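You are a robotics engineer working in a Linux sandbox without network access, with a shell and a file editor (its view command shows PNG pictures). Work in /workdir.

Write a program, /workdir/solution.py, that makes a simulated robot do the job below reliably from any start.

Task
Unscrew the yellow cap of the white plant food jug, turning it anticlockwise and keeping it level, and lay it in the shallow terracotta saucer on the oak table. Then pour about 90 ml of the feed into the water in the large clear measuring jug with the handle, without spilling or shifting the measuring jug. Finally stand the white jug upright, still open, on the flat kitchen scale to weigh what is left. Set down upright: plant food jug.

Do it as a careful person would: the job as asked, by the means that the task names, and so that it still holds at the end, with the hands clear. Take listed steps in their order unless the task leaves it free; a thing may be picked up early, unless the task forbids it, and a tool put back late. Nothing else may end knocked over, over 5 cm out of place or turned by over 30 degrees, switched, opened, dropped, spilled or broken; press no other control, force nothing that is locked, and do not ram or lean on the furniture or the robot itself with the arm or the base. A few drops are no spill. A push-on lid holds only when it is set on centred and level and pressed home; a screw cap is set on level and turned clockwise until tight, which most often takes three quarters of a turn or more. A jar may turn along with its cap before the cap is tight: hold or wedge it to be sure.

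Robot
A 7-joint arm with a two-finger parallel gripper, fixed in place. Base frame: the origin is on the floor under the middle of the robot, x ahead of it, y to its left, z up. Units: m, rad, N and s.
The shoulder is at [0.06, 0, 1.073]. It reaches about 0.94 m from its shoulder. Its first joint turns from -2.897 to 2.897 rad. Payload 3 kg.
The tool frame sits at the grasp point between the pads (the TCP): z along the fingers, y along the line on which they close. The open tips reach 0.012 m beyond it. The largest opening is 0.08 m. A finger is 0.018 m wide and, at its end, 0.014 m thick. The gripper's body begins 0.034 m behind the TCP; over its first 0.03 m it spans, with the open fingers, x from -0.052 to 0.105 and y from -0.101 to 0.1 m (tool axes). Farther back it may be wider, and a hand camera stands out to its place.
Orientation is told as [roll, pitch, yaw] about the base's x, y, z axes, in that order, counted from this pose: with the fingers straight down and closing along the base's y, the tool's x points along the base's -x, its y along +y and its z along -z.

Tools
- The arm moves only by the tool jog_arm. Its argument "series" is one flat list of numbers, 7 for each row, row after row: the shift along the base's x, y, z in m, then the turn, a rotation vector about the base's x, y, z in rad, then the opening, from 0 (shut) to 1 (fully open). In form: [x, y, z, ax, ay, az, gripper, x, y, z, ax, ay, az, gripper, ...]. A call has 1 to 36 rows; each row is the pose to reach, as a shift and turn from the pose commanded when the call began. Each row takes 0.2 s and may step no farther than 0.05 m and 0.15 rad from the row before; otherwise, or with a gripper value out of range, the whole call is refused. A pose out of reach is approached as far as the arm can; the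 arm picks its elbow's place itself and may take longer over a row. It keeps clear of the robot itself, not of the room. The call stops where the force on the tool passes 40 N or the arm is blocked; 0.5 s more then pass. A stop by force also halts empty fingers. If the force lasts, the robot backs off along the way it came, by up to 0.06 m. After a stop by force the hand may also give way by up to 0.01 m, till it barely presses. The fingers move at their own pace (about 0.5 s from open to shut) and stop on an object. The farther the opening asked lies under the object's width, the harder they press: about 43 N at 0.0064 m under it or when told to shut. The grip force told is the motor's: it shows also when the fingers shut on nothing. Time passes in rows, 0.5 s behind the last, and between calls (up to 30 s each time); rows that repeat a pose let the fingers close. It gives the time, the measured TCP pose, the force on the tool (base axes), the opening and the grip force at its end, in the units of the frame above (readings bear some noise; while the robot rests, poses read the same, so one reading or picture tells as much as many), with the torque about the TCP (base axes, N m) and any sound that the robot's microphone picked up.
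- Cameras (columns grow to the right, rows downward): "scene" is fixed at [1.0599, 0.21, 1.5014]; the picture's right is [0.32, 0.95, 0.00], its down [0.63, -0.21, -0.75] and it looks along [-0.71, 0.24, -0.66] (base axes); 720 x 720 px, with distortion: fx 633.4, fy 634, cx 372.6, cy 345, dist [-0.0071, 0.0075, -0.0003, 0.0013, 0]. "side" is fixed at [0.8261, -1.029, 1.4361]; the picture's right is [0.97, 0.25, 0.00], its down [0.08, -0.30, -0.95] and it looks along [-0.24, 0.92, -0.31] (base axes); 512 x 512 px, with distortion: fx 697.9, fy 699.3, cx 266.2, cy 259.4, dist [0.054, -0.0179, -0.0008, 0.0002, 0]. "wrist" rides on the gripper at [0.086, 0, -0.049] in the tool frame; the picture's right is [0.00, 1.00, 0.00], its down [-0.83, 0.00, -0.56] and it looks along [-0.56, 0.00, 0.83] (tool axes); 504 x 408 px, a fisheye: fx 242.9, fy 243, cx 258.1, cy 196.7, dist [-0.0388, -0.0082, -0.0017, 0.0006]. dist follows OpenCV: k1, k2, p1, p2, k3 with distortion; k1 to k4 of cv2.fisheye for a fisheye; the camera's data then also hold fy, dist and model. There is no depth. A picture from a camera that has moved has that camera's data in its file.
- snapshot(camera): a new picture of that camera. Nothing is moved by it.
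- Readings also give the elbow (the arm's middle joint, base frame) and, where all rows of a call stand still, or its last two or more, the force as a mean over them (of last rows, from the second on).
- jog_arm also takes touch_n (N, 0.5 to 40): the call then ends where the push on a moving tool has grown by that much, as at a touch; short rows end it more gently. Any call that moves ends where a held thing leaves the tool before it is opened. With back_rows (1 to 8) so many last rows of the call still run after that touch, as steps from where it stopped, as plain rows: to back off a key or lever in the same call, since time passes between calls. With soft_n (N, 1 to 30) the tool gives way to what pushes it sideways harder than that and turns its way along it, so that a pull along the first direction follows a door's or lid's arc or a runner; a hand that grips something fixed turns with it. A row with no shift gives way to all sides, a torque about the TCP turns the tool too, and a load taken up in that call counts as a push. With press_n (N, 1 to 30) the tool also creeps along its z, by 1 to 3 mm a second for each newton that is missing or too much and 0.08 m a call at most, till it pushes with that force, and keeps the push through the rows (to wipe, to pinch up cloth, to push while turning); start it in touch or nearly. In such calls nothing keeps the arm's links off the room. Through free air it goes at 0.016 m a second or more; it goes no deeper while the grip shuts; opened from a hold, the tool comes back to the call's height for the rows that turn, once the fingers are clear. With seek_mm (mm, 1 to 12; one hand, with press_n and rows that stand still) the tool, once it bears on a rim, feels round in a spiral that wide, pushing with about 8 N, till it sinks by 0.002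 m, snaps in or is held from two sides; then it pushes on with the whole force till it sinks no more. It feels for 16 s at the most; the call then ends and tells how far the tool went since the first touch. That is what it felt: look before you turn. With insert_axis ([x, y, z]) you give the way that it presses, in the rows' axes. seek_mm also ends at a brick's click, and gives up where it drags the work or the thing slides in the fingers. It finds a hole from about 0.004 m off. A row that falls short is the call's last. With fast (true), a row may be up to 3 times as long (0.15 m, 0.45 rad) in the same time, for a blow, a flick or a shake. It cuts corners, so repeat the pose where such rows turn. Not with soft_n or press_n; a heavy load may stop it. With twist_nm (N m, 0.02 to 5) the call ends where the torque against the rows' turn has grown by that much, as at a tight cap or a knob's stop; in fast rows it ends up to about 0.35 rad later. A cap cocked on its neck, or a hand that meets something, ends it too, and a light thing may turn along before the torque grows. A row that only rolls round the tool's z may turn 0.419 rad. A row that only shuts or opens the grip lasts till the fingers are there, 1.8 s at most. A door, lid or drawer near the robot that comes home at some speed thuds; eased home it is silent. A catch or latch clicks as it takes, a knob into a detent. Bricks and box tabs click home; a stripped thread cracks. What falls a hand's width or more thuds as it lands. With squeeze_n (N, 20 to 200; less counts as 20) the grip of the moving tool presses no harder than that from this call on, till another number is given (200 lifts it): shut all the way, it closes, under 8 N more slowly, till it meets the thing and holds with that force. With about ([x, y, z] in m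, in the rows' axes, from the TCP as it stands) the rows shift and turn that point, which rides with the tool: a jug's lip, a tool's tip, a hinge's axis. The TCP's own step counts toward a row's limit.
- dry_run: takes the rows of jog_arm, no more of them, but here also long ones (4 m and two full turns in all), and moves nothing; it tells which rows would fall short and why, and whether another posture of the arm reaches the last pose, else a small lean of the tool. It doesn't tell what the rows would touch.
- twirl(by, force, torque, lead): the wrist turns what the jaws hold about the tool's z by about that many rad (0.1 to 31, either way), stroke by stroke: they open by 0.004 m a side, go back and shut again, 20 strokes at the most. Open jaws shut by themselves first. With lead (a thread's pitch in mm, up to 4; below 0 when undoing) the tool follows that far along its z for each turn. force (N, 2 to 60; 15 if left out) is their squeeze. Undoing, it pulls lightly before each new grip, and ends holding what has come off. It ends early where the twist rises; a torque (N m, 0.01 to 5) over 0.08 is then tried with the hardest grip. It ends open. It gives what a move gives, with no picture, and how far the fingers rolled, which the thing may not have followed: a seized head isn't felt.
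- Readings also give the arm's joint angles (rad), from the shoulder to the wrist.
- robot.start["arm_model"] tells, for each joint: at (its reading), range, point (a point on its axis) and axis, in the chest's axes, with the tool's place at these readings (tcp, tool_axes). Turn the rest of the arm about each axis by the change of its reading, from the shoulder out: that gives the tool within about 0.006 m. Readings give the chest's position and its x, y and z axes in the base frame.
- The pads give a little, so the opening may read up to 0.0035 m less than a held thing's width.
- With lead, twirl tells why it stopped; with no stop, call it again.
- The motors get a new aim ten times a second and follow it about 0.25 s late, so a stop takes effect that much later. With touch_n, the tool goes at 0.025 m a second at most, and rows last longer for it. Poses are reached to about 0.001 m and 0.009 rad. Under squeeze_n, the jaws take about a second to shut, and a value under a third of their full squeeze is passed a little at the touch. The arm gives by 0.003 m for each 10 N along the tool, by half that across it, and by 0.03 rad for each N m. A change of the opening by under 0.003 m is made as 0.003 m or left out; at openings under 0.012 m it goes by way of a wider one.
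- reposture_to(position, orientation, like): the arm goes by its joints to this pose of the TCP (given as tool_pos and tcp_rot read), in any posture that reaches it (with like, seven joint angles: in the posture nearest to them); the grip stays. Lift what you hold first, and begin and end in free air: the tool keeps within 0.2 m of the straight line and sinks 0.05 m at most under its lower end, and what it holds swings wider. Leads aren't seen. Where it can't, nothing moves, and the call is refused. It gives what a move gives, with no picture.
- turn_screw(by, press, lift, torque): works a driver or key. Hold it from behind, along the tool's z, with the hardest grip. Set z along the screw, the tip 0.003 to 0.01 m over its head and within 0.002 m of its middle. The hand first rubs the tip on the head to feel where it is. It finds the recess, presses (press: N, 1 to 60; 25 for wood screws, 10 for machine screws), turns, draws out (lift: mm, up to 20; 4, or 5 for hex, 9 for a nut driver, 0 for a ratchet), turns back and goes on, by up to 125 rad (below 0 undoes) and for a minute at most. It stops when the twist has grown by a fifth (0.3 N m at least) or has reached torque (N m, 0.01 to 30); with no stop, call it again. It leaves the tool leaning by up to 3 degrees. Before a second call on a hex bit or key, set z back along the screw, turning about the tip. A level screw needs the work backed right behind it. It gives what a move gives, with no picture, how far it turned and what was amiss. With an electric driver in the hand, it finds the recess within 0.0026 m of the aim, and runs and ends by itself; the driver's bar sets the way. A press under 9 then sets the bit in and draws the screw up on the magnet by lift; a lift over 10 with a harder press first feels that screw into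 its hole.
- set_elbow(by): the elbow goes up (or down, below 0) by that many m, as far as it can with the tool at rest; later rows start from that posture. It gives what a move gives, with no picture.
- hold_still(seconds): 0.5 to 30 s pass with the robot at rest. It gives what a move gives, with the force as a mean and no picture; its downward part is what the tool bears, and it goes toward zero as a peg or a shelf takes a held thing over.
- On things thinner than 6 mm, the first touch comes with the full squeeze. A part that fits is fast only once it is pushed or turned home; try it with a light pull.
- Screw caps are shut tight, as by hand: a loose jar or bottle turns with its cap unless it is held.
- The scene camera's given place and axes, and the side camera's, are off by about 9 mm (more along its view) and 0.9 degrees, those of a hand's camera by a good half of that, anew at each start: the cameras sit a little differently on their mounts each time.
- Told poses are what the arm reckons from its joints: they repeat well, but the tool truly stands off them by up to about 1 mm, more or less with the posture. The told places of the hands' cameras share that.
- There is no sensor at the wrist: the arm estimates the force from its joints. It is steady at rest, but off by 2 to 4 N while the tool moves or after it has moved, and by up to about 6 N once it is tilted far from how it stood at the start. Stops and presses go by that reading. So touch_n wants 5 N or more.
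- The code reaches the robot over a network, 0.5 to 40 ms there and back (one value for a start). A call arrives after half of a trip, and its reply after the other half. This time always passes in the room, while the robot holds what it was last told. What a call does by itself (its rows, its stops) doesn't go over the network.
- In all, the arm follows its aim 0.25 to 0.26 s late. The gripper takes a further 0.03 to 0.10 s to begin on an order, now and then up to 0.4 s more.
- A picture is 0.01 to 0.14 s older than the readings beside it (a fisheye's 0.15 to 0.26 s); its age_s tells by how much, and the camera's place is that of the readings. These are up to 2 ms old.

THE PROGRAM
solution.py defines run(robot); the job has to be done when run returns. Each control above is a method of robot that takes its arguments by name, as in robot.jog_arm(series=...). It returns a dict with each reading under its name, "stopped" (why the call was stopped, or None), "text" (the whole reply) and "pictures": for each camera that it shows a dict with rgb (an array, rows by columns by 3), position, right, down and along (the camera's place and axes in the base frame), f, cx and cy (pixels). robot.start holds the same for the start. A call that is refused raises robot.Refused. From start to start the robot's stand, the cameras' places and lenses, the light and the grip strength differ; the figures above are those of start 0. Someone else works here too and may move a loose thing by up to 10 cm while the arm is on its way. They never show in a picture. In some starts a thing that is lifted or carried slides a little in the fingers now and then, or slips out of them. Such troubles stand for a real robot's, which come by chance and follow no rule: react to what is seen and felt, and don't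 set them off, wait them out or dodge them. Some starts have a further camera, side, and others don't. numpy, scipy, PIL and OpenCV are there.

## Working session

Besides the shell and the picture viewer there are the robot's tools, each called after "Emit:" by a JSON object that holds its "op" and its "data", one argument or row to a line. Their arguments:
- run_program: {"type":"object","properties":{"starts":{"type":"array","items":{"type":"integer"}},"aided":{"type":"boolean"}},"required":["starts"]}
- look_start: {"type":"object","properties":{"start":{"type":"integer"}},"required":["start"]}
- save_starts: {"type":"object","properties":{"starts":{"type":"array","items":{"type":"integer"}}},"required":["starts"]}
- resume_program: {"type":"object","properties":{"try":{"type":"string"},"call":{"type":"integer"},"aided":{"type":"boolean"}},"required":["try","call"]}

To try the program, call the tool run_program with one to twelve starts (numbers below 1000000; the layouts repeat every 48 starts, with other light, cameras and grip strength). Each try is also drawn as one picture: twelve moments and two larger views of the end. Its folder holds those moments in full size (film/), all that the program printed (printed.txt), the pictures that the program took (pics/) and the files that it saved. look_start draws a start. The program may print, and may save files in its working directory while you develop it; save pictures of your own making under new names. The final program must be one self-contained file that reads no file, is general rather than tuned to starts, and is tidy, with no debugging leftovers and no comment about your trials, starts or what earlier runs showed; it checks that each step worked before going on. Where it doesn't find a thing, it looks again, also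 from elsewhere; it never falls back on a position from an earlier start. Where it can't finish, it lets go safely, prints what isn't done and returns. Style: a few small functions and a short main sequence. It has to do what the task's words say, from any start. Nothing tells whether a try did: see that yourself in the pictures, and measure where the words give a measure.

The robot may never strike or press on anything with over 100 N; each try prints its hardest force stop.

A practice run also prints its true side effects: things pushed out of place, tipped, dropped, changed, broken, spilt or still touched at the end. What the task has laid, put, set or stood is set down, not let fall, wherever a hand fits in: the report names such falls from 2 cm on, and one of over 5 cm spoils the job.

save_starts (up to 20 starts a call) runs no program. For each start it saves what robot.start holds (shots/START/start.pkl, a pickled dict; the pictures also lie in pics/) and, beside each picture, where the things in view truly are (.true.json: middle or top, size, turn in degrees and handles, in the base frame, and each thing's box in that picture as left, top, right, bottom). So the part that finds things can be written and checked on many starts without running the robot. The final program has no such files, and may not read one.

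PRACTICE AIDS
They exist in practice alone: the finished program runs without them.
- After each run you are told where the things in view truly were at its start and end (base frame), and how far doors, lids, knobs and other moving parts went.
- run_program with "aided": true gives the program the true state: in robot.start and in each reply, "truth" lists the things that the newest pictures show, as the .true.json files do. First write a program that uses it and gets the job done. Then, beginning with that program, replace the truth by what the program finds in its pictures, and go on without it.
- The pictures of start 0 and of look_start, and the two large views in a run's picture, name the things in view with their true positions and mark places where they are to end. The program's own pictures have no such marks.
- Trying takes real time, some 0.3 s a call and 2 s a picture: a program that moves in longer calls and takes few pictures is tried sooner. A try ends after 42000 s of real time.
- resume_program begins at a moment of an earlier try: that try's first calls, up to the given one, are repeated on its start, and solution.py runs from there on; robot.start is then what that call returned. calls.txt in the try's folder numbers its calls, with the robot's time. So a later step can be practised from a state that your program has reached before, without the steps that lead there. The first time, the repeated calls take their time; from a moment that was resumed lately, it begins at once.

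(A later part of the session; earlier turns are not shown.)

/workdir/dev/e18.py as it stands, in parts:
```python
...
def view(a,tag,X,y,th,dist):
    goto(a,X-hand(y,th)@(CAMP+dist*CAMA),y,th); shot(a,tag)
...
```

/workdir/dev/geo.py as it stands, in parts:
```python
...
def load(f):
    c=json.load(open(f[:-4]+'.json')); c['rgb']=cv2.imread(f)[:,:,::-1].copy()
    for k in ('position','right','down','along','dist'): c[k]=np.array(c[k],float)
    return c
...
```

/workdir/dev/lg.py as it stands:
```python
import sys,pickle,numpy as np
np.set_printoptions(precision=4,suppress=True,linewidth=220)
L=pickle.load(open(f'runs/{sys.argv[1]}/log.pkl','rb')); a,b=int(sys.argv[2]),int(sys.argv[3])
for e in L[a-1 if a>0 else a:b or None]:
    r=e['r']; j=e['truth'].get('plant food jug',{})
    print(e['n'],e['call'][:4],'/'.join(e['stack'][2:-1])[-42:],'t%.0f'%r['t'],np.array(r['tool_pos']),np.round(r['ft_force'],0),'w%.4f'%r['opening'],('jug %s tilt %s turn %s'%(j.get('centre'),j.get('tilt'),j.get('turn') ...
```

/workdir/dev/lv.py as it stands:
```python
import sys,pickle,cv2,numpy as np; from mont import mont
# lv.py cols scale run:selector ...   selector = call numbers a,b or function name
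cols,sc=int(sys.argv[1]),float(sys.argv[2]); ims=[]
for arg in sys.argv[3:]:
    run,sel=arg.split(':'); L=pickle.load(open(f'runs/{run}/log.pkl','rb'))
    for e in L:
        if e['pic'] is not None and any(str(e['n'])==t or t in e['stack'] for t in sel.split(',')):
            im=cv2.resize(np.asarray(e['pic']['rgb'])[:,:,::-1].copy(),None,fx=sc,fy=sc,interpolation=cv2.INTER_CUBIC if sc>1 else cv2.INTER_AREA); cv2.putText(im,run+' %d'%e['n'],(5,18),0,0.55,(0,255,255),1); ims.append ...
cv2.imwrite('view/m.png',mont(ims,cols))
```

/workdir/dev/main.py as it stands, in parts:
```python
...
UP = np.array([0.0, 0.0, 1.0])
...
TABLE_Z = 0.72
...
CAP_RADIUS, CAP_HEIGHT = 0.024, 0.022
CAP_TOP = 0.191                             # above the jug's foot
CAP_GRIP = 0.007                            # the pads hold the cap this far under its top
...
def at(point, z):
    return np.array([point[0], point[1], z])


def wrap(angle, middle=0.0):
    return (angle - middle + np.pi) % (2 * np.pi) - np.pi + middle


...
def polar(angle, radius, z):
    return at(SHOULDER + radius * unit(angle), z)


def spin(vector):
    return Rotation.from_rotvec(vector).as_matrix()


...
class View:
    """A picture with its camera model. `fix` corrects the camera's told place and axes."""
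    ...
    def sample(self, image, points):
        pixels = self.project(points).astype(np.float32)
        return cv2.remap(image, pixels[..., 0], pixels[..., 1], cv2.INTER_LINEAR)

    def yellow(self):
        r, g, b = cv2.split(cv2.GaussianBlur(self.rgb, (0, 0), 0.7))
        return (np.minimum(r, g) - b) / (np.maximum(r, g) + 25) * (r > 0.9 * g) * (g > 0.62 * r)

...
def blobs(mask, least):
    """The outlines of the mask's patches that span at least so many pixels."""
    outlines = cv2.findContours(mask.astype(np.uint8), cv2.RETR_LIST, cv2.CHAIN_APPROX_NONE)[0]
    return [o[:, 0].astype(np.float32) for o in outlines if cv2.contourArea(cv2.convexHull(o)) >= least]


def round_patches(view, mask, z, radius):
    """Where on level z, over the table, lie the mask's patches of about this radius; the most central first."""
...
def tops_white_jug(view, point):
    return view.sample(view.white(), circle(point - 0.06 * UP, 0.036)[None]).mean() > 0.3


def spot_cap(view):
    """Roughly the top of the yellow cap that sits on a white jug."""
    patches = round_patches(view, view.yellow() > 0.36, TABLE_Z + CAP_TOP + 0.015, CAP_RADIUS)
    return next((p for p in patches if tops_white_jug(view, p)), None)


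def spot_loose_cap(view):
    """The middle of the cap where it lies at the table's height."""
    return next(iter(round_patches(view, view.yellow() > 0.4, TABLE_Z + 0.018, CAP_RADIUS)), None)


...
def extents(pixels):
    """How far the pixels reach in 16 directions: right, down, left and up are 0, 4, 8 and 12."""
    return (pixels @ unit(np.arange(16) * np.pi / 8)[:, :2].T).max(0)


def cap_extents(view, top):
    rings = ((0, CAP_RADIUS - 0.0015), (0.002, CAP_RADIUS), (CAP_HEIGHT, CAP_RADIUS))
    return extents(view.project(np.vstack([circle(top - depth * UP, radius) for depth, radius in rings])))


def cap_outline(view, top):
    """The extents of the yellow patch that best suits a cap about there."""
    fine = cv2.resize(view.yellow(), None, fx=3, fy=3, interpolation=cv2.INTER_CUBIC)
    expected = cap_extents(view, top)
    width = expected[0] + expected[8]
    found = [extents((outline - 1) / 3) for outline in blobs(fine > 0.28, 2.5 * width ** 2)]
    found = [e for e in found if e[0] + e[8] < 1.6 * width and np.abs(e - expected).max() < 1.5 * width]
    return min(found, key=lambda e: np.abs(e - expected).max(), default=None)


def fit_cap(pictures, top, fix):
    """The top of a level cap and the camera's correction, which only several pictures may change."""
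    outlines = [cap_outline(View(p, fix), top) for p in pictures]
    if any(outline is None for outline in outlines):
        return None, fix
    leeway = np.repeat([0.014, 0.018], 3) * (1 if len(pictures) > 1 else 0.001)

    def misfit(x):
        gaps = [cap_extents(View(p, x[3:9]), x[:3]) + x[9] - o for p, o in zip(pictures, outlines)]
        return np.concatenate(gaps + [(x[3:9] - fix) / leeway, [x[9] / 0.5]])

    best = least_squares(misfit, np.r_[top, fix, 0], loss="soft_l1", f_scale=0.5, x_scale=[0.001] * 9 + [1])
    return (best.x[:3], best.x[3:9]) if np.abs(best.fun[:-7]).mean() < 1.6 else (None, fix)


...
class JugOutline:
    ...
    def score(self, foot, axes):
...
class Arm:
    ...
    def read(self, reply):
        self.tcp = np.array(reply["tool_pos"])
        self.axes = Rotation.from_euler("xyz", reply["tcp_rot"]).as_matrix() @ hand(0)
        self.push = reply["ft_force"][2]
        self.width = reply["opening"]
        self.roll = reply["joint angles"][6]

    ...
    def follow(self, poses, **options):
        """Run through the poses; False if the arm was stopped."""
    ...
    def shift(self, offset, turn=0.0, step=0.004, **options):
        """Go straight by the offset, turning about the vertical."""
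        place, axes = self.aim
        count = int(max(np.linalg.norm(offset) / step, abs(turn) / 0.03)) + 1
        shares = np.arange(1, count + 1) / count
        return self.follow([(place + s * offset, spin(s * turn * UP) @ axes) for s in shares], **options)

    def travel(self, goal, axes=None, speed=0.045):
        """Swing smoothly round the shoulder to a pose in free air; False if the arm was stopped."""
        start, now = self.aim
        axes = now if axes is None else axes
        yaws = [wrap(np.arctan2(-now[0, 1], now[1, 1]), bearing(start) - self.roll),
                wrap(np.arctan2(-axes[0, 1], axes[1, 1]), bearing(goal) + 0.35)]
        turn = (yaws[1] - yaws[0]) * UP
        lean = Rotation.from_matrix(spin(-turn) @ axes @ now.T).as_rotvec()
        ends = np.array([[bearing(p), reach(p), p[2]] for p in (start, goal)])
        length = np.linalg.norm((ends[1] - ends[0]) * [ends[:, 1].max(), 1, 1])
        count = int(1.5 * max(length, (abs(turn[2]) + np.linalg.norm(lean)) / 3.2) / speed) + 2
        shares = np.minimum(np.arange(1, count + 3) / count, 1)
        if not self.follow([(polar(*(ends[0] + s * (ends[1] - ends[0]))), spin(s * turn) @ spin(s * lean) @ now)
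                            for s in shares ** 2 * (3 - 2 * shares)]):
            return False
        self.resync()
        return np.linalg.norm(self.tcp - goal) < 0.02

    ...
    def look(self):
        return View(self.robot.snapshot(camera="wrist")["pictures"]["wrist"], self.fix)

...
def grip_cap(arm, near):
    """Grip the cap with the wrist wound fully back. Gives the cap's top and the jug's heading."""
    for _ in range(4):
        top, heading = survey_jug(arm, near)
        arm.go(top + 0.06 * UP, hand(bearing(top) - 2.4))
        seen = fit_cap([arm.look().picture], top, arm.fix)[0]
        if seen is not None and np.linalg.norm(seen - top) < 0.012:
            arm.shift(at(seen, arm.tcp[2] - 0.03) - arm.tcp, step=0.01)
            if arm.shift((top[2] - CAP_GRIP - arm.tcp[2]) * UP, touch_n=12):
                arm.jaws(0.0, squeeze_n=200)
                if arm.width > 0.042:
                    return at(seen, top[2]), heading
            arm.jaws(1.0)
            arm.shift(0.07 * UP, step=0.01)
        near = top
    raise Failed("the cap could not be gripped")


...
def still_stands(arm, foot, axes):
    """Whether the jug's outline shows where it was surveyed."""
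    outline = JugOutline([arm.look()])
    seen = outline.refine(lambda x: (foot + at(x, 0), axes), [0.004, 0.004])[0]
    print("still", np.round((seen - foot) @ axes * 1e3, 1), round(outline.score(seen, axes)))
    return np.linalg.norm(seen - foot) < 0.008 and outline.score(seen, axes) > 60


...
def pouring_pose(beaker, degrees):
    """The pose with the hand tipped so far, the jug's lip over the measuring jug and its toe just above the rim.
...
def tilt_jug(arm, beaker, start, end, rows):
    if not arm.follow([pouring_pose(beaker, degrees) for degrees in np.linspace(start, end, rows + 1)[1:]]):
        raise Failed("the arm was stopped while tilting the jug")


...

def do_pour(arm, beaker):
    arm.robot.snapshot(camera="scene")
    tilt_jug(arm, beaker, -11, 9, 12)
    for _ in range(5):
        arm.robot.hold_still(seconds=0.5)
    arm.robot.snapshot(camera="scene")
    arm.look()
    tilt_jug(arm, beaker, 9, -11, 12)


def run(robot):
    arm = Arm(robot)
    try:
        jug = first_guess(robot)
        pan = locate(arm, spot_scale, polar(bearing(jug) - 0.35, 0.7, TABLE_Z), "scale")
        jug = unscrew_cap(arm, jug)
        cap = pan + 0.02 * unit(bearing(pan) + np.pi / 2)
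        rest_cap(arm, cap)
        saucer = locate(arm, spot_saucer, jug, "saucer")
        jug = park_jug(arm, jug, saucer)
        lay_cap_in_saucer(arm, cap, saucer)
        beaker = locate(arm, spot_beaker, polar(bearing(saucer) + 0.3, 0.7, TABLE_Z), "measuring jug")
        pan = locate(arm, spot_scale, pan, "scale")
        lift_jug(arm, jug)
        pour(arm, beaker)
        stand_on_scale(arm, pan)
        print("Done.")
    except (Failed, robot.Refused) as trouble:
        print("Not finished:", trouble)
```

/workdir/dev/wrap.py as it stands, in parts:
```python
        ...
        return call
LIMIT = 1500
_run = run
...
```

```bash
cd /workdir; export PYTHONPATH=$PYTHONPATH:dev; ls runs | tail -12; python dev/lg.py 037_start2 20 130 | cut -c1-220
```

```text
036_start10
036_start137
036_start2
036_start5023
037_start0
037_start1
037_start10
037_start137
037_start2
037_start3
037_start5
037_start5023
20 jog_ unscrew_cap/grip_cap/go/travel t38 [0.354  0.5655 1.0032] [ 1. -0.  1.] w0.0800  
21 snap unscrew_cap/grip_cap t38 [0.354  0.5655 1.0032] [ 1. -0.  1.] w0.0800 jug [0.353, 0.566, 0.845] tilt 0 turn None 
22 jog_ vey_jug/locate/look_down/look_at/go/travel t46 [0.3402 0.5543 1.0545] [ 1.  1. -0.] w0.0800  real 6
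23 jog_ vey_jug/locate/look_down/look_at/go/travel t52 [0.3317 0.5484 1.083 ] [ 2.  0. -1.] w0.0800  real 5
24 snap ip_cap/survey_jug/locate/look_down/look_at t52 [0.3317 0.5484 1.083 ] [ 2.  0. -1.] w0.0800 jug [0.353, 0.566, 0.845] tilt 0 turn None 
25 jog_ vey_jug/locate/look_down/look_at/go/travel t53 [0.3317 0.5484 1.083 ] [ 2.  0. -1.] w0.0800  
26 snap ip_cap/survey_jug/locate/look_down/look_at t53 [0.3317 0.5484 1.083 ] [ 2.  0. -1.] w0.0800 jug [0.353, 0.566, 0.845] tilt 0 turn None 
27 jog_ _cap/grip_cap/survey_jug/look_at/go/travel t54 [0.3301 0.5472 1.1009] [ 2.  0. -1.] w0.0800  
28 snap unscrew_cap/grip_cap/survey_jug/look_at t54 [0.3301 0.5472 1.1009] [ 2.  0. -1.] w0.0800 jug [0.353, 0.566, 0.845] tilt 0 turn None 
29 jog_ _cap/grip_cap/survey_jug/look_at/go/travel t57 [0.3637 0.5726 1.0266] [1. 0. 1.] w0.0800  
30 snap unscrew_cap/grip_cap/survey_jug/look_at t57 [0.3637 0.5726 1.0266] [1. 0. 1.] w0.0800 jug [0.353, 0.566, 0.845] tilt 0 turn None 
31 jog_ _cap/grip_cap/survey_jug/look_at/go/travel t61 [0.3873 0.5304 1.0765] [ 1.  0. -0.] w0.0800  
32 snap unscrew_cap/grip_cap/survey_jug/look_at t61 [0.3873 0.5304 1.0765] [ 1.  0. -0.] w0.0800 jug [0.353, 0.566, 0.845] tilt 0 turn None 
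33 jog_ _cap/grip_cap/survey_jug/look_at/go/travel t66 [0.3158 0.4944 1.0294] [2. 0. 0.] w0.0800  
34 snap unscrew_cap/grip_cap/survey_jug/look_at t66 [0.3158 0.4944 1.0294] [2. 0. 0.] w0.0800 jug [0.353, 0.566, 0.845] tilt 0 turn None 
35 jog_ _cap/grip_cap/survey_jug/look_at/go/travel t70 [0.293  0.5581 1.0925] [ 1. -1. -0.] w0.0800  
36 snap unscrew_cap/grip_cap/survey_jug/look_at t70 [0.293  0.5581 1.0925] [ 1. -1. -0.] w0.0800 jug [0.353, 0.566, 0.845] tilt 0 turn None 
37 jog_ unscrew_cap/grip_cap/go/travel t74 [0.3541 0.566  1.0028] [1. 0. 1.] w0.0800  
38 snap unscrew_cap/grip_cap t74 [0.3541 0.566  1.0028] [1. 0. 1.] w0.0800 jug [0.353, 0.566, 0.845] tilt 0 turn None 
39 jog_ unscrew_cap/grip_cap/shift t76 [0.3543 0.5662 0.9722] [ 0. -0. -0.] w0.0800  
40 jog_ unscrew_cap/grip_cap/shift t78 [0.3547 0.5666 0.9366] [-0. -0.  0.] w0.0800  
41 jog_ unscrew_cap/grip_cap/jaws t80 [0.354  0.5668 0.9366] [-2.  0.  0.] w0.0467  
42 jog_ unscrew_cap/loosen_cap/jaws t83 [0.3544 0.5678 0.9364] [-4. -3. 28.] w0.0467  real 9
43 jog_ unscrew_cap/loosen_cap/shift t83 [0.3546 0.568  0.9363] [-4. -3. 33.] w0.0467  
44 jog_ unscrew_cap/loosen_cap/shift t90 [0.3577 0.5683 0.9363] [ 4.  0. 30.] w0.0467  real 22
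45 jog_ unscrew_cap/loosen_cap/jaws t93 [0.3562 0.5664 0.9366] [3. 1. 1.] w0.0467  real 10
46 snap unscrew_cap/loosen_cap t93 [0.3562 0.5664 0.9366] [3. 1. 1.] w0.0467 jug [0.357, 0.566, 0.845] tilt 0 turn None 
47 jog_ unscrew_cap/shift t94 [0.356  0.5661 0.9367] [ 3.  1. -1.] w0.0467  
48 jog_ unscrew_cap t102 [0.355  0.5665 0.9397] [2. 3. 0.] w0.0467  real 27
49 jog_ unscrew_cap/shift t103 [0.3549 0.5665 0.9476] [ 1.  2. -0.] w0.0467  
50 jog_ unscrew_cap/shift t104 [0.3546 0.5662 0.9702] [ 1.  0. -1.] w0.0467  
51 jog_ rest_cap/go/travel t108 [0.5468 0.4358 0.9697] [ 1. -1.  0.] w0.0467  real 7
52 jog_ rest_cap/go/travel t111 [0.5484 0.4344 0.7632] [ 0. -0.  1.] w0.0467  real 7
53 snap rest_cap/release_cap t111 [0.5484 0.4344 0.7632] [ 0. -0.  1.] w0.0467 jug [0.355, 0.568, 0.845] tilt 0 turn None 
54 jog_ rest_cap/release_cap/lower/shift t112 [0.5485 0.4345 0.7613] [1. 0. 1.] w0.0467  
55 jog_ rest_cap/release_cap/lower/shift t112 [0.5485 0.4344 0.759 ] [1. 1. 1.] w0.0467  
56 jog_ rest_cap/release_cap/lower/shift t113 [0.5486 0.4347 0.7573] [ 1. -0.  1.] w0.0467  
57 jog_ rest_cap/release_cap/lower/shift t114 [0.5482 0.4343 0.7551] [ 1.  0. -0.] w0.0467  
58 jog_ rest_cap/release_cap/lower/shift t114 [0.5485 0.4346 0.7548] [1. 0. 3.] w0.0467  
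59 jog_ rest_cap/release_cap/lower/shift t115 [0.5485 0.4347 0.7547] [ 1. -1.  5.] w0.0467  
60 jog_ rest_cap/release_cap/lower/shift t116 [0.549  0.4352 0.7545] [ 0. -1. 10.] w0.0467  
61 jog_ rest_cap/release_cap/jaws t117 [0.5495 0.4355 0.7544] [-0. -2. 11.] w0.0467  
62 jog_ rest_cap/release_cap/jaws t119 [0.5495 0.4354 0.7544] [ 0. -0. -0.] w0.0678  
63 jog_ rest_cap/release_cap/shift t121 [0.5479 0.4354 0.7687] [ 1.  0. -2.] w0.0678  
64 snap rest_cap/release_cap t121 [0.5479 0.4354 0.7687] [ 1.  0. -2.] w0.0678 jug [0.355, 0.568, 0.845] tilt 0 turn None 
65 jog_ rest_cap/go/travel t124 [0.5477 0.4357 1.0203] [ 0.  0. -1.] w0.0797  
66 jog_ locate/look_down/look_at/go/travel t127 [0.3318 0.5497 1.0829] [ 2. -0. -0.] w0.0797  
67 snap locate/look_down/look_at t127 [0.3318 0.5497 1.0829] [ 2. -0. -0.] w0.0797 jug [0.355, 0.568, 0.845] tilt 0 turn None 
68 jog_ locate/look_down/look_at/go/travel t129 [0.4289 0.6814 1.083 ] [2. 0. 0.] w0.0797  
69 snap locate/look_down/look_at t129 [0.4289 0.6814 1.083 ] [2. 0. 0.] w0.0797 jug [0.355, 0.568, 0.845] tilt 0 turn None 
70 jog_ park_jug/look_down/look_at/go/travel t134 [0.6742 0.2797 1.0839] [ 1.  0. -0.] w0.0797  
71 snap park_jug/look_down/look_at t134 [0.6742 0.2797 1.0839] [ 1.  0. -0.] w0.0797 jug [0.355, 0.568, 0.845] tilt 0 turn None 
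72 jog_ pen_jug/locate/look_down/look_at/go/travel t139 [0.3323 0.5493 1.0834] [ 2.  0. -1.] w0.0797  
73 snap g/survey_open_jug/locate/look_down/look_at t139 [0.3323 0.5493 1.0834] [ 2.  0. -1.] w0.0797 jug [0.355, 0.568, 0.845] tilt 0 turn None 
74 jog_ pen_jug/locate/look_down/look_at/go/travel t140 [0.3322 0.5498 1.0835] [ 1. -0. -1.] w0.0797  
75 snap g/survey_open_jug/locate/look_down/look_at t140 [0.3322 0.5498 1.0835] [ 1. -0. -1.] w0.0797 jug [0.355, 0.568, 0.845] tilt 0 turn None 
76 jog_ lift_jug/survey_open_jug/look_at/go/travel t146 [0.3861 0.531  1.0817] [1. 0. 1.] w0.0797  real 6
77 snap park_jug/lift_jug/survey_open_jug/look_at t146 [0.3861 0.531  1.0817] [1. 0. 1.] w0.0797 jug [0.355, 0.568, 0.845] tilt 0 turn None 
78 jog_ lift_jug/survey_open_jug/look_at/go/travel t150 [0.3077 0.5089 1.0484] [ 2.  1. -1.] w0.0797  real 5
79 snap park_jug/lift_jug/survey_open_jug/look_at t150 [0.3077 0.5089 1.0484] [ 2.  1. -1.] w0.0797 jug [0.355, 0.568, 0.845] tilt 0 turn None 
80 jog_ lift_jug/survey_open_jug/look_at/go/travel t156 [0.3767 0.5552 1.0684] [1. 0. 0.] w0.0797  real 6
81 snap park_jug/lift_jug/survey_open_jug/look_at t156 [0.3767 0.5552 1.0684] [1. 0. 0.] w0.0797 jug [0.355, 0.568, 0.845] tilt 0 turn None 
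82 jog_ park_jug/lift_jug/go/travel t160 [0.4478 0.5364 1.0225] [2. 0. 1.] w0.0448  
83 snap park_jug/lift_jug/still_stands t160 [0.4478 0.5364 1.0225] [2. 0. 1.] w0.0448 jug [0.355, 0.568, 0.845] tilt 0 turn None 
84 jog_ park_jug/lift_jug/go/travel t162 [0.4191 0.546  0.9211] [ 2. -0. -1.] w0.0448  
85 jog_ park_jug/lift_jug/go/travel t164 [0.4061 0.5502 0.8625] [ 2. -1.  1.] w0.0448  
86 jog_ park_jug/lift_jug/shift t166 [0.378  0.5586 0.8618] [ 8. -4.  2.] w0.0448  
87 jog_ park_jug/lift_jug/jaws t168 [0.377  0.5597 0.8617] [ 7. -2.  1.] w0.0093  
88 jog_ park_jug/lift_jug/shift t170 [0.3753 0.5602 0.8842] [  1.  -1. -17.] w0.0083  
89 jog_ park_jug/lift_jug/shift t172 [0.3758 0.56   0.9145] [  2.  -1. -19.] w0.0083  
90 jog_ park_jug/stand_jug/go/travel t179 [0.6834 0.231  0.9064] [  4.   1. -18.] w0.0083  real 12
91 jog_ park_jug/stand_jug/go/travel t181 [0.6847 0.2299 0.8373] [  4.   0. -18.] w0.0083  
92 jog_ park_jug/stand_jug/lower/shift t182 [0.6845 0.2301 0.8352] [  2.  -1. -19.] w0.0083  
93 jog_ park_jug/stand_jug/lower/shift t183 [0.6844 0.2305 0.8335] [  3.   0. -19.] w0.0083  
94 jog_ park_jug/stand_jug/lower/shift t183 [0.6845 0.2299 0.8315] [  3.   1. -19.] w0.0083  
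95 jog_ park_jug/stand_jug/lower/shift t184 [0.6846 0.2301 0.8304] [  2.   1. -14.] w0.0083  
96 jog_ park_jug/stand_jug/lower/shift t185 [0.6845 0.2303 0.8303] [ 1.  1. -7.] w0.0083  
97 jog_ park_jug/stand_jug/lower/shift t186 [0.6843 0.2303 0.8302] [-0.  0. -3.] w0.0083  
98 jog_ park_jug/stand_jug t187 [0.6851 0.2296 0.8298] [ 1. -3. -3.] w0.0080  
99 jog_ park_jug/stand_jug/withdraw/jaws t188 [0.6852 0.23   0.8303] [ 2. -3. -1.] w0.0438  
100 jog_ park_jug/stand_jug/withdraw/shift t190 [0.6762 0.2019 0.8284] [ 4.  0. -0.] w0.0438  
101 jog_ park_jug/stand_jug/withdraw/shift t191 [0.6758 0.2019 0.8363] [ 3. -0. -1.] w0.0438  
102 jog_ park_jug/stand_jug/withdraw/shift t192 [0.6701 0.1828 0.9162] [ 2.  1. -1.] w0.0438  
103 jog_ park_jug/stand_jug/withdraw/go/travel t196 [0.6696 0.1832 1.0093] [ 0.  1. -2.] w0.0438  
104 jog_ _up_cap/locate/look_down/look_at/go/travel t203 [0.5817 0.3571 1.0602] [ 1. -0.  0.] w0.0800  real 8
105 jog_ _up_cap/locate/look_down/look_at/go/travel t209 [0.5211 0.4279 1.0831] [ 2.  1. -1.] w0.0800  real 6
106 snap aucer/pick_up_cap/locate/look_down/look_at t209 [0.5211 0.4279 1.0831] [ 2.  1. -1.] w0.0800 jug [0.692, 0.255, 0.813] tilt 0 turn None 
107 jog_ _up_cap/locate/look_down/look_at/go/travel t212 [0.3391 0.6149 1.0834] [ 2. -0. -1.] w0.0800  
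108 snap aucer/pick_up_cap/locate/look_down/look_at t212 [0.3391 0.6149 1.0834] [ 2. -0. -1.] w0.0800 jug [0.692, 0.255, 0.813] tilt 0 turn None 
109 jog_ _up_cap/locate/look_down/look_at/go/travel t215 [0.5348 0.4194 1.0835] [ 1.  1. -0.] w0.0800  
110 snap aucer/pick_up_cap/locate/look_down/look_at t215 [0.5348 0.4194 1.0835] [ 1.  1. -0.] w0.0800 jug [0.692, 0.255, 0.813] tilt 0 turn None 
111 jog_ _up_cap/locate/look_down/look_at/go/travel t218 [0.6943 0.2288 1.0837] [ 1.  0. -1.] w0.0800  
112 snap aucer/pick_up_cap/locate/look_down/look_at t218 [0.6943 0.2288 1.0837] [ 1.  0. -1.] w0.0800 jug [0.692, 0.255, 0.813] tilt 0 turn None 
113 jog_ _up_cap/locate/look_down/look_at/go/travel t224 [0.0769 0.6745 1.0837] [ 2.  1. -0.] w0.0800  real 7
114 snap aucer/pick_up_cap/locate/look_down/look_at t224 [0.0769 0.6745 1.0837] [ 2.  1. -0.] w0.0800 jug [0.692, 0.255, 0.813] tilt 0 turn None 
115 jog_ _up_cap/locate/look_down/look_at/go/travel t232 [ 0.7334 -0.0343  1.083 ] [2. 0. 0.] w0.0800  real 8
116 jog_ _up_cap/locate/look_down/look_at/go/travel t233 [ 0.7335 -0.0363  1.0832] [ 2.  0. -0.] w0.0800  
117 snap aucer/pick_up_cap/locate/look_down/look_at t233 [ 0.7335 -0.0363  1.0832] [ 2.  0. -0.] w0.0800 jug [0.692, 0.255, 0.813] tilt 0 turn None 
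```

```bash
cd /workdir; export PYTHONPATH=$PYTHONPATH:dev; python dev/lv.py 4 0.8 037_start2:21,53,64,67,71,106,110,112
```

```text
(no output)
```

View /workdir/view/m.png

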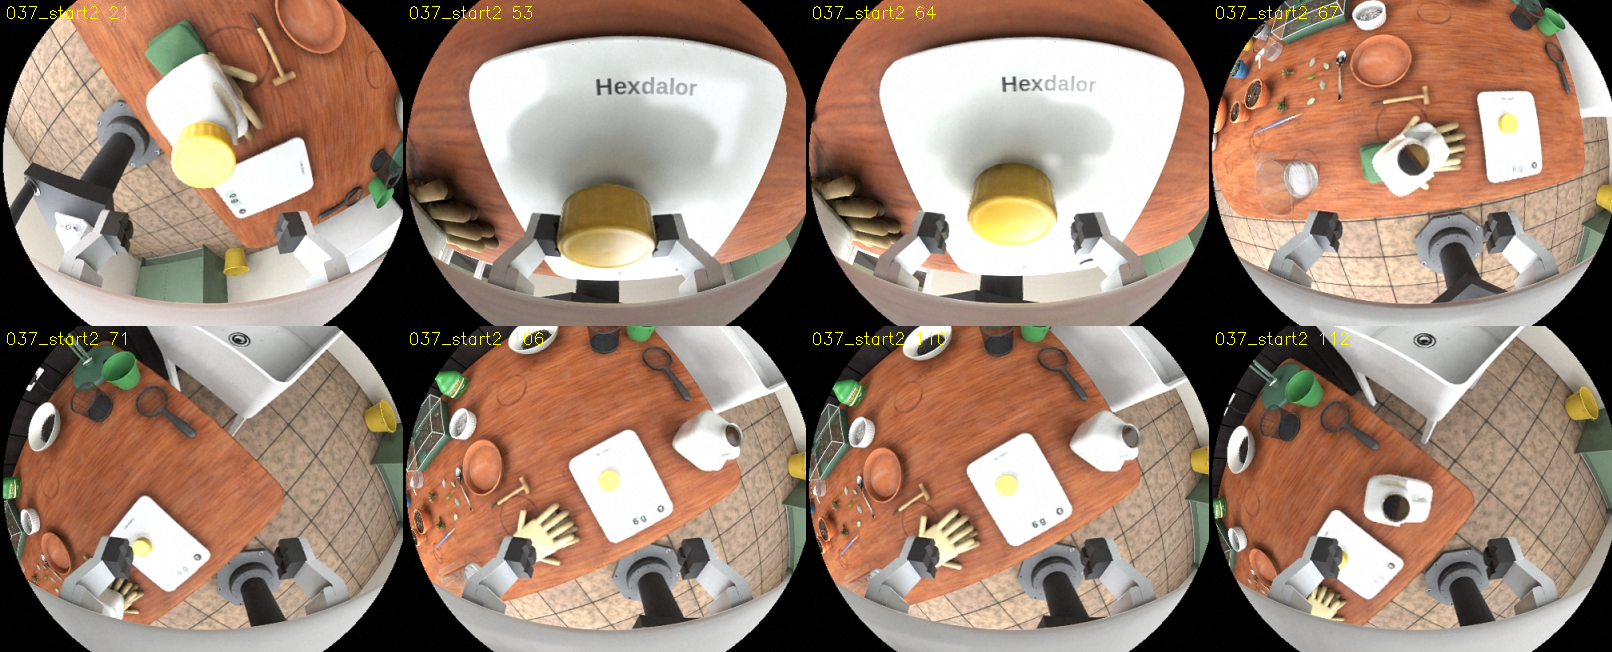

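```bash
cd /workdir; export PYTHONPATH=$PYTHONPATH:dev; cat > dev/t_loose.py <<'E'
import pickle,glob,numpy as np
from main import *
np.set_printoptions(precision=3,suppress=True,linewidth=220)
for d in sorted(glob.glob('runs/03[5-7]_*')):
    try: L=pickle.load(open(d+'/log.pkl','rb'))
    except Exception: continue
    for e in L:
        if e['cam']=='wrist' and 'lay_cap_in_saucer' in e['stack'] and 'look_down' in e['stack']:
            v=View(e['pic'],e['fix']); lid=[t for k,t in e['truth'].items() if 'lid' in k or 'cap' in k]
            out=[]
            for th in (0.25,0.3,0.35,0.4):
                ps=round_patches(v,v.yellow()>th,TABLE_Z+0.018,CAP_RADIUS)
                out.append([np.round(p[:2],3).tolist() for p in ps])
            y=v.yellow(); p=out[0][0] if out[0] else None
            val=v.sample(y,np.array([[[*p,TABLE_Z+0.018]]]))[0,0] if p else None
            print(d[5:],e['n'],e['stack'][3],'val %.2f'%val if p else None,[len(o) for o in out],out[0])
E
python dev/t_loose.py | head -70
python - <<'E'
import pickle,numpy as np
from main import *
L=pickle.load(open('runs/037_start2/log.pkl','rb'))
for n in (21,38):
    e=L[n-1]; v=View(e['pic'],e['fix']); top=np.array([0.353,0.566,0.943])
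    print(n,e['fix'],fit_cap([e['pic']],top,e['fix'])[0], cap_outline(v,top)-cap_extents(v,top))
E
```

```text
037_start1 89 pick_up_cap val 0.46 [1, 1, 1, 1] [[0.624, 0.367]]
037_start1 91 pick_up_cap val 0.46 [1, 1, 1, 1] [[0.624, 0.368]]
037_start1 123 look_down val 0.52 [1, 1, 1, 1] [[0.56, 0.699]]
037_start10 88 pick_up_cap val 0.47 [1, 1, 1, 1] [[0.547, 0.36]]
037_start10 90 pick_up_cap val 0.45 [1, 1, 1, 1] [[0.546, 0.359]]
037_start10 122 look_down val 0.48 [1, 1, 1, 1] [[0.485, 0.693]]
037_start137 86 pick_up_cap val 0.43 [1, 1, 1, 1] [[0.58, 0.392]]
037_start137 88 pick_up_cap val 0.44 [1, 1, 1, 1] [[0.58, 0.392]]
037_start137 116 look_down val 0.48 [1, 1, 1, 1] [[0.525, 0.743]]
037_start2 106 pick_up_cap val 0.29 [1, 1, 0, 0] [[0.554, 0.434]]
037_start2 108 pick_up_cap val 0.41 [1, 1, 1, 1] [[0.563, 0.426]]
037_start2 110 pick_up_cap val 0.32 [1, 1, 0, 0] [[0.553, 0.435]]
037_start2 112 pick_up_cap None [0, 0, 0, 0] []
037_start2 114 pick_up_cap val 0.00 [2, 1, 1, 0] [[0.24, 0.953], [0.579, 0.424]]
037_start2 117 pick_up_cap None [0, 0, 0, 0] []
037_start5 87 pick_up_cap val 0.46 [1, 1, 1, 1] [[0.581, 0.393]]
037_start5 89 pick_up_cap val 0.48 [1, 1, 1, 1] [[0.581, 0.393]]
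037_start5 121 look_down val 0.50 [1, 1, 1, 1] [[0.532, 0.739]]
037_start5023 85 pick_up_cap val 0.45 [1, 1, 1, 1] [[0.537, 0.427]]
037_start5023 87 pick_up_cap val 0.45 [1, 1, 1, 1] [[0.537, 0.427]]
037_start5023 118 look_down val 0.50 [1, 1, 1, 1] [[0.489, 0.772]]
21 [-0.00089352  0.00497258 -0.00487204 -0.0011259  -0.01401299  0.00167731] None [ 1.97449035e+00  1.06287194e+00  1.45936125e+00 -5.11074697e-01
 -8.39995081e+00 -2.15577249e+01 -1.55227945e+01 -9.82629848e+00
 -6.84351395e+00 -4.65071696e+00 -2.36064569e+00 -1.21701525e+00
 -8.71680144e-01 -1.86110678e-01 -7.13908379e-03 -3.89791627e-01]
38 [-0.00040894  0.00547318 -0.00726477 -0.00329382 -0.01215044  0.0052877 ] [0.35452518 0.5662611  0.94401033] [ 2.90205445  1.76702355  2.02763779  2.6443791   3.92168416  2.12035772
 -0.6744127  -2.24983283 -4.26071657 -3.53977989 -2.04427464 -0.68728114
 -0.36728615  0.57039178  0.88972365 -0.19509701]
```

```bash
cd /workdir; export PYTHONPATH=$PYTHONPATH:dev; python - <<'E'
import pickle,numpy as np
s=pickle.load(open('shots/0/start.pkl','rb')); print(s['arm_model'])
E
python dev/lg.py 037_start0 -6 0 | cut -c1-200
python - <<'E'
import pickle,numpy as np
from main import *
np.set_printoptions(precision=2,suppress=True,linewidth=220)
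for r in (1,5,10,137,5023):
    L=pickle.load(open(f'runs/037_start{r}/log.pkl','rb'))
    print(r,[ (e['call'][:4],e['r']['ft_force'][2],e['r'].get('mean force')) for e in L if 'do_pour' in e['stack'] and e['call']!='snapshot'])
print([e['r']['text'] for e in L if e['call']=='hold_still'][0])
E
python dev/lv.py 5 0.8 037_start{1,5,10,137,5023}:stand_on_scale
```

```text
{'at': [0.62081, -0.38816, 0.00262, 2.27818, 0.0007, 1.25192, 0.62134], 'range': [[-2.86234, 2.86234], [-1.72788, 1.72788], [-2.86234, 2.86234], [0.10472, 3.03687], [-2.86234, 2.86234], [-0.57596, 3.12414], [-3.64774, 2.07694]], 'point': [[0.06, 0.0, 0.0], [0.06, 0.0, 0.0], [-0.0373, -0.0696, 0.2925], [0.0247, -0.025, 0.3237], [0.3418, 0.2029, 0.2816], [0.3418, 0.2029, 0.2816], [0.4133, 0.2542, 0.1745]], 'axis': [[0.0, 0.0, 1.0], [-0.5817, 0.8134, 0.0], [-0.3079, -0.2202, 0.9256], [-0.5836, 0.812, -0.001], [0.7712, 0.5539, -0.3137], [-0.5835, 0.8121, -0.0003], [-0.0001, -0.0004, -1.0]], 'slides': [False, False, False, False, False, False, False], 'tcp': [0.4132, 0.2541, 0.0745], 'tool_axes': [[-1.0, -0.0017, 0.0001], [-0.0017, 1.0, -0.0004], [-0.0001, -0.0004, -1.0]]}
82 jog_ park_jug/stand_jug/withdraw/shift t150 [0.7181 0.1433 0.8288] [-2.  2. -2.] w0.0442  
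83 jog_ park_jug/stand_jug/withdraw/shift t151 [0.7182 0.1431 0.8363] [-3.  1. -1.] w0.0442  
84 jog_ park_jug/stand_jug/withdraw/shift t152 [0.7106 0.1255 0.916 ] [-3.  2. -1.] w0.0442  
85 jog_ park_jug/stand_jug/withdraw/go/travel t156 [0.7104 0.1254 1.0099] [-0. -2. -2.] w0.0442  
86 jog_ _up_cap/locate/look_down/look_at/go/travel t161 [0.6941 0.2179 1.0333] [ 1.  1. -4.] w0.0800  real 7
87 jog_ _up_cap/locate/look_down/look_at/go/travel t162 [0.6927 0.2179 1.0346] [ 1.  1. -4.] w0.0800  
1 [('jog_', -20.9, None), ('hold', -20.6, [-1.94, 0.71, -20.57]), ('hold', -20.6, [-1.9, 0.67, -20.55]), ('hold', -20.5, [-1.92, 0.66, -20.55]), ('hold', -20.6, [-1.93, 0.67, -20.54]), ('hold', -20.5, [-1.94, 0.67, -20.52]), ('jog_', -21.4, None)]
5 [('jog_', -17.5, None), ('hold', -19.0, [0.25, -1.77, -18.95]), ('hold', -19.1, [0.13, -1.83, -19.06]), ('hold', -19.0, [0.13, -1.82, -19.05]), ('hold', -19.1, [0.13, -1.84, -19.06]), ('hold', -19.1, [0.13, -1.84, -19.05]), ('jog_', -22.1, None)]
10 [('jog_', -17.0, None), ('hold', -17.2, [1.43, -0.79, -17.14]), ('hold', -17.2, [1.42, -0.79, -17.17]), ('hold', -17.2, [1.43, -0.78, -17.22]), ('hold', -17.2, [1.44, -0.76, -17.22]), ('hold', -17.2, [1.41, -0.77, -17.24]), ('jog_', -14.7, None)]
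137 [('jog_', -17.8, None), ('hold', -17.8, [0.83, -0.16, -17.84]), ('hold', -17.7, [0.87, -0.19, -17.84]), ('hold', -17.9, [0.86, -0.17, -17.83]), ('hold', -17.8, [0.86, -0.17, -17.83]), ('hold', -17.8, [0.86, -0.19, -17.82]), ('jog_', -16.4, None)]
5023 [('jog_', -15.7, None), ('hold', -15.3, [-0.34, 3.12, -15.38]), ('hold', -15.3, [-0.34, 3.11, -15.37]), ('hold', -15.4, [-0.33, 3.11, -15.37]), ('hold', -15.4, [-0.32, 3.11, -15.37]), ('hold', -15.4, [-0.31, 3.12, -15.38]), ('jog_', -12.8, None)]
t: 279.5
tool_pos: [0.1693, 0.726, 1.0153]
tcp_rot: [-0.007, 1.419, -0.761]
ft_force: [-0.3, 3.1, -15.3]
mean force: [-0.34, 3.12, -15.38]
wrist_torque: [0.01, -0.08, 0.3]
opening: 0.0084
grasp_force: 1.0
joint angles: [1.216, 0.564, -0.01, 1.73, 1.723, 1.182, 0.85]
elbow: [0.1439, 0.2228, 1.2959]
chest position: [0.0001, 0.0005, 1.073]
chest axes: [[1.0, 0.0, -0.0001], [0.0, 1.0, -0.0004], [0.0001, 0.0004, 1.0]]
```

View /workdir/view/m.png

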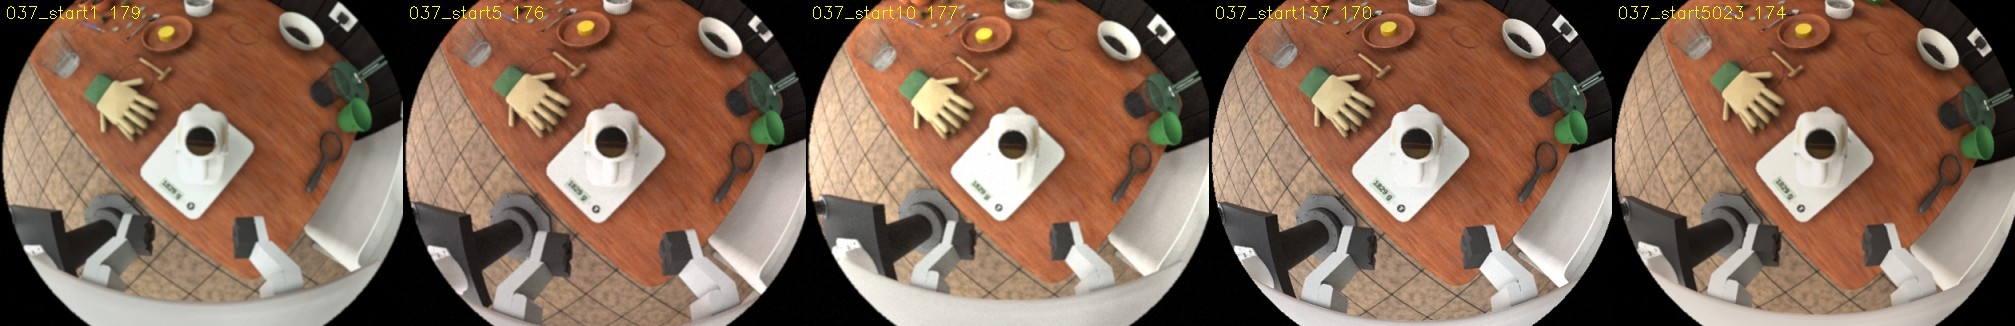

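```bash
cd /workdir; export PYTHONPATH=$PYTHONPATH:dev; python - <<'E'
s=open('dev/main.py').read()
s=s.replace('''    return next(iter(round_patches(view, view.yellow() > 0.4, TABLE_Z + 0.018, CAP_RADIUS)), None)
''','''    return next((p for level in (0.4, 0.3, 0.22, 0.15)
                 for p in round_patches(view, view.yellow() > level, TABLE_Z + 0.018, CAP_RADIUS)), None)
''')
s=s.replace('''    patches = round_patches(view, view.yellow() > 0.36, TABLE_Z + CAP_TOP + 0.015, CAP_RADIUS)
    return next((p for p in patches if tops_white_jug(view, p)), None)
''','''    return next((p for level in (0.36, 0.24)
                 for p in round_patches(view, view.yellow() > level, TABLE_Z + CAP_TOP + 0.015, CAP_RADIUS)
                 if tops_white_jug(view, p)), None)
''')
s=s.replace('''    found = [extents((outline - 1) / 3) for outline in blobs(fine > 0.28, 2.5 * width ** 2)]
    found = [e for e in found if e[0] + e[8] < 1.6 * width and np.abs(e - expected).max() < 1.5 * width]
    return min(found, key=lambda e: np.abs(e - expected).max(), default=None)
''','''    gaps = [extents((outline - 1) / 3) - expected
            for level in (0.28, 0.21, 0.15) for outline in blobs(fine > level, 2.5 * width ** 2)]
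    gaps = [gap for gap in gaps if gap[0] + gap[8] < 0.6 * width and np.abs(gap).max() < 1.5 * width]
    best = min(gaps, key=lambda gap: np.std(gap[:8] + gap[8:]) + 0.2 * np.abs(gap).max(), default=None)
    return None if best is None else expected + best
''')
s=s.replace('''        shares = np.minimum(np.arange(1, count + 3) / count, 1)
        if not self.follow([(polar(*(ends[0] + s * (ends[1] - ends[0]))), spin(s * turn) @ spin(s * lean) @ now)
                            for s in shares ** 2 * (3 - 2 * shares)]):
''','''        shares = np.minimum(np.arange(1, count + 3) / count, 1)
        tuck = np.array([0, max(ends[:, 1].mean() - 0.57, 0) if abs(turn[2]) > 2 else 0, 0])
        if not self.follow([(polar(*(ends[0] + s * (ends[1] - ends[0]) - np.sin(s * np.pi) * tuck)),
                             spin(s * turn) @ spin(s * lean) @ now) for s in shares ** 2 * (3 - 2 * shares)]):
''')
s=s.replace('''    print("still", np.round((seen - foot) @ axes * 1e3, 1), round(outline.score(seen, axes)))
''','')
open('dev/main.py','w').write(s)
E
cat > dev/t_cap.py <<'E'
import pickle,glob,numpy as np
from main import *
np.set_printoptions(precision=1,suppress=True,linewidth=220)
for d in sorted(glob.glob('runs/03[5-7]_*')):
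    try: L=pickle.load(open(d+'/log.pkl','rb'))
    except Exception: continue
    sv=[e for e in L if e['cam']=='wrist' and 'survey_jug' in e['stack'] and 'locate' not in e['stack']][:5]
    if len(sv)<5: continue
    j=sv[0]['truth']['plant food jug']; true=np.array(j['centre'])+[0,0,0.0985]
    near=spot_cap(View([e for e in L if e['cam']=='wrist' and 'survey_jug' in e['stack']][1]['pic']))
    top,fix=fit_cap([e['pic'] for e in sv],near,np.zeros(6))
    g=[e for e in L if e['cam']=='wrist' and e['stack'][-2]=='grip_cap'][0]
    seen=fit_cap([g['pic']],top,fix)[0] if top is not None else None
    rel=[e for e in L if e['cam']=='wrist' and 'release_cap' in e['stack']]
    outs=[cap_outline(View(e['pic'],e['fix']),np.array(e['r']['tool_pos'])+CAP_GRIP*UP) for e in rel]
    print(d[5:],None if top is None else (top-true)*1e3,None if seen is None else (seen-true)*1e3,[None if o is None else int(o[4]) for o in outs])
E
python dev/t_cap.py
```

```text
037_start0 [-0.6 -0.4 -1.2] [-1.9  2.9  4.4] [333, 307]
037_start1 [ 0.9 -0.  -1.8] [-0.9  3.2  5.1] [338, 305, 335, 298]
037_start10 [ 0.1  0.1 -1.1] [-0.6  0.1 -1.7] [338, 310, 339, 311]
037_start137 [-0.1 -0.6  1. ] [-1.   1.9  4. ] [348, 317, 336, 292]
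037_start2 [ 1.3 -0.3  0.2] [ 2.3 -2.4 -3.1] [334, 306]
037_start3 [ 0.1 -0.3 -0.6] [ 0.2 -1.2 -0.2] [335, 307]
037_start5 [0.3 0.2 0.3] [-1.   1.8  2.9] [362, 327, 360, 309]
037_start5023 [-0.2  0.3 -0.2] [-1.   0.3  0.8] [333, 307, 347, 306]
```

```bash
cd /workdir; export PYTHONPATH=$PYTHONPATH:dev; python - <<'E'
s=open('dev/main.py').read()
s=s.replace('''            arm.shift(at(seen, arm.tcp[2] - 0.03) - arm.tcp, step=0.01)
''','''            arm.shift(top + 0.03 * UP - arm.tcp, step=0.01)
''').replace("return at(seen, top[2]), heading","return top, heading")
a=s.index('def do_pour'); b=s.index('def run(robot)')
s=s[:a]+'''def do_pour(arm, beaker):
    def shots():
        for camera in arm.robot.start["pictures"]:
            if camera != "wrist":
                arm.robot.snapshot(camera=camera)

    plan = PLANS[round(arm.robot.start["pictures"]["scene"]["f"], 1)]
    shots()
    tilt_jug(arm, beaker, -11, 14, 8)
    shots()
    arm.rows_per_call = 8
    now = 14
    for goal, rows in [(36, 7)] + plan + [(36, 4), (-11, 8)]:
        if rows:
            tilt_jug(arm, beaker, now, goal, rows)
            now = goal
        else:
            arm.robot.hold_still(seconds=0.5)
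        shots()
    arm.look()


H = (0, 0)
PLANS = PLANS_HERE


'''+s[b:]
import pickle
f=lambda n: round(pickle.load(open(f'shots/{n}/start.pkl','rb'))['pictures']['scene']['f'],1)
plans={12:'[(44,2),(48,2),(52,2),(56,2),H,H]',
13:'[(46,3),(50,2),(54,2),(58,2),(62,2),H]',
14:'[(50,4),(55,2),(60,2),(65,2),H]',
15:'[(56,5),H,H,H,H,H]',
17:'[(62,6),H,H,H,H]',
18:'[(52,4),H,H,(59,2),H,H]'}
print({n:(f(n),list(pickle.load(open(f'shots/{n}/start.pkl','rb'))['pictures'])) for n in plans})
s=s.replace('PLANS_HERE','{'+', '.join(f'{f(n)}: {p}' for n,p in plans.items())+'}')
open('dev/main.py','w').write(s)
w=open('dev/wrap.py').read().replace('LIMIT = 1500','LIMIT = 14000')
open('dev/wrap.py','w').write(w)
E
cat dev/main.py dev/wrap.py > solution.py; python - <<'E'
from main import *
np.set_printoptions(precision=3,suppress=True)
b=np.array([0.2,0.7,0.735])
def chk(seq):
    now=14
    for g,r in seq:
        P=[pouring_pose(b,d) for d in np.linspace(now,g,r+1)]; now=g
        print(g,r,max(np.linalg.norm(p[0]-q[0]) for p,q in zip(P,P[1:])).round(3),max(Rotation.from_matrix(p[1]@q[1].T).magnitude() for p,q in zip(P,P[1:])).round(3))
chk([(36,7),(62,6),(65,2),(36,4),(-11,8)])
print(PLANS)
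E
```

```text
{12: (991.6, ['scene', 'wrist', 'side']), 13: (634.0, ['scene', 'wrist', 'side']), 14: (991.6, ['scene', 'wrist', 'side']), 15: (757.6, ['scene', 'wrist', 'side']), 17: (991.6, ['scene', 'wrist', 'side']), 18: (735.8, ['scene', 'wrist', 'side'])}
Traceback (most recent call last):
  File "<stdin>", line 9, in <module>
  File "<stdin>", line 8, in chk
AttributeError: 'float' object has no attribute 'round'
```

```bash
cd /workdir; export PYTHONPATH=$PYTHONPATH:dev; python - <<'E'
import pickle,re
s=open('dev/main.py').read()
f=lambda n: round(pickle.load(open(f'shots/{n}/start.pkl','rb'))['pictures']['scene']['cx'],1)
plans={12:'[(44,2),(48,2),(52,2),(56,2),H,H]',
13:'[(46,3),(50,2),(54,2),(58,2),(62,2),H]',
14:'[(50,4),(55,2),(60,2),(65,2),H]',
15:'[(56,5),H,H,H,H,H]',
17:'[(62,6),H,H,H,H]',
18:'[(52,4),H,H,(59,2),H,H]'}
print({n:f(n) for n in plans})
s=re.sub(r'\nPLANS = .*','\nPLANS = {'+', '.join(f'{f(n)}: {p}' for n,p in plans.items())+'}',s).replace('["scene"]["f"], 1)]','["scene"]["cx"], 1)]')
open('dev/main.py','w').write(s)
E
cat dev/main.py dev/wrap.py > solution.py; python - <<'E'
from main import *
np.set_printoptions(precision=3,suppress=True)
b=np.array([0.2,0.7,0.735])
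def chk(seq):
    now=14
    for g,r in seq:
        P=[pouring_pose(b,d) for d in np.linspace(now,g,r+1)]; now=g
        print(g,r,max(np.linalg.norm(p[0]-q[0]) for p,q in zip(P,P[1:])),max(Rotation.from_matrix(p[1]@q[1].T).magnitude() for p,q in zip(P,P[1:])))
chk([(36,7),(62,6),(65,2),(36,4),(-11,8)])
print(PLANS)
E
```

```text
{12: 372.6, 13: 372.6, 14: 372.6, 15: 372.6, 17: 372.6, 18: 372.6}
36 7 0.002787747473376545 0.05485320506267923
62 6 0.006957826097848611 0.07563093425308776
65 2 0.0015289722127592 0.02617993877991521
36 4 0.008768932470275624 0.12653637076958904
-11 8 0.00827301987698962 0.10253809355466702
{372.6: [(52, 4), (0, 0), (0, 0), (59, 2), (0, 0), (0, 0)]}
```

```bash
cd /workdir; export PYTHONPATH=$PYTHONPATH:dev; python - <<'E'
import pickle,re
s=open('dev/main.py').read()
f=lambda n: round(float(pickle.load(open(f'shots/{n}/start.pkl','rb'))['pictures']['scene']['position'][0]),3)
plans={12:'[(44,2),(48,2),(52,2),(56,2),H,H]',
13:'[(46,3),(50,2),(54,2),(58,2),(62,2),H]',
14:'[(50,4),(55,2),(60,2),(65,2),H]',
15:'[(56,5),H,H,H,H,H]',
17:'[(62,6),H,H,H,H]',
18:'[(52,4),H,H,(59,2),H,H]'}
print({n:f(n) for n in plans})
s=re.sub(r'\nPLANS = .*','\nPLANS = {'+', '.join(f'{f(n)}: {p}' for n,p in plans.items())+'}',s).replace('PLANS[round(arm.robot.start["pictures"]["scene"]["cx"], 1)]','PLANS[min(PLANS, key=lambda x: abs(x - arm.robot.start["pictures"]["scene"]["position"][0]))]')
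open('dev/main.py','w').write(s)
E
cat dev/main.py dev/wrap.py > solution.py; grep -n PLANS solution.py; python -c "import solution"
```

```text
{12: 0.762, 13: 0.971, 14: 0.847, 15: 0.697, 17: 0.786, 18: 0.775}
710:    plan = PLANS[min(PLANS, key=lambda x: abs(x - arm.robot.start["pictures"]["scene"]["position"][0]))]
727:PLANS = {0.762: [(44,2),(48,2),(52,2),(56,2),H,H], 0.971: [(46,3),(50,2),(54,2),(58,2),(62,2),H], 0.847: [(50,4),(55,2),(60,2),(65,2),H], 0.697: [(56,5),H,H,H,H,H], 0.786: [(62,6),H,H,H,H], 0.775: [(52,4),H,H,(59,2),H,H]}
```

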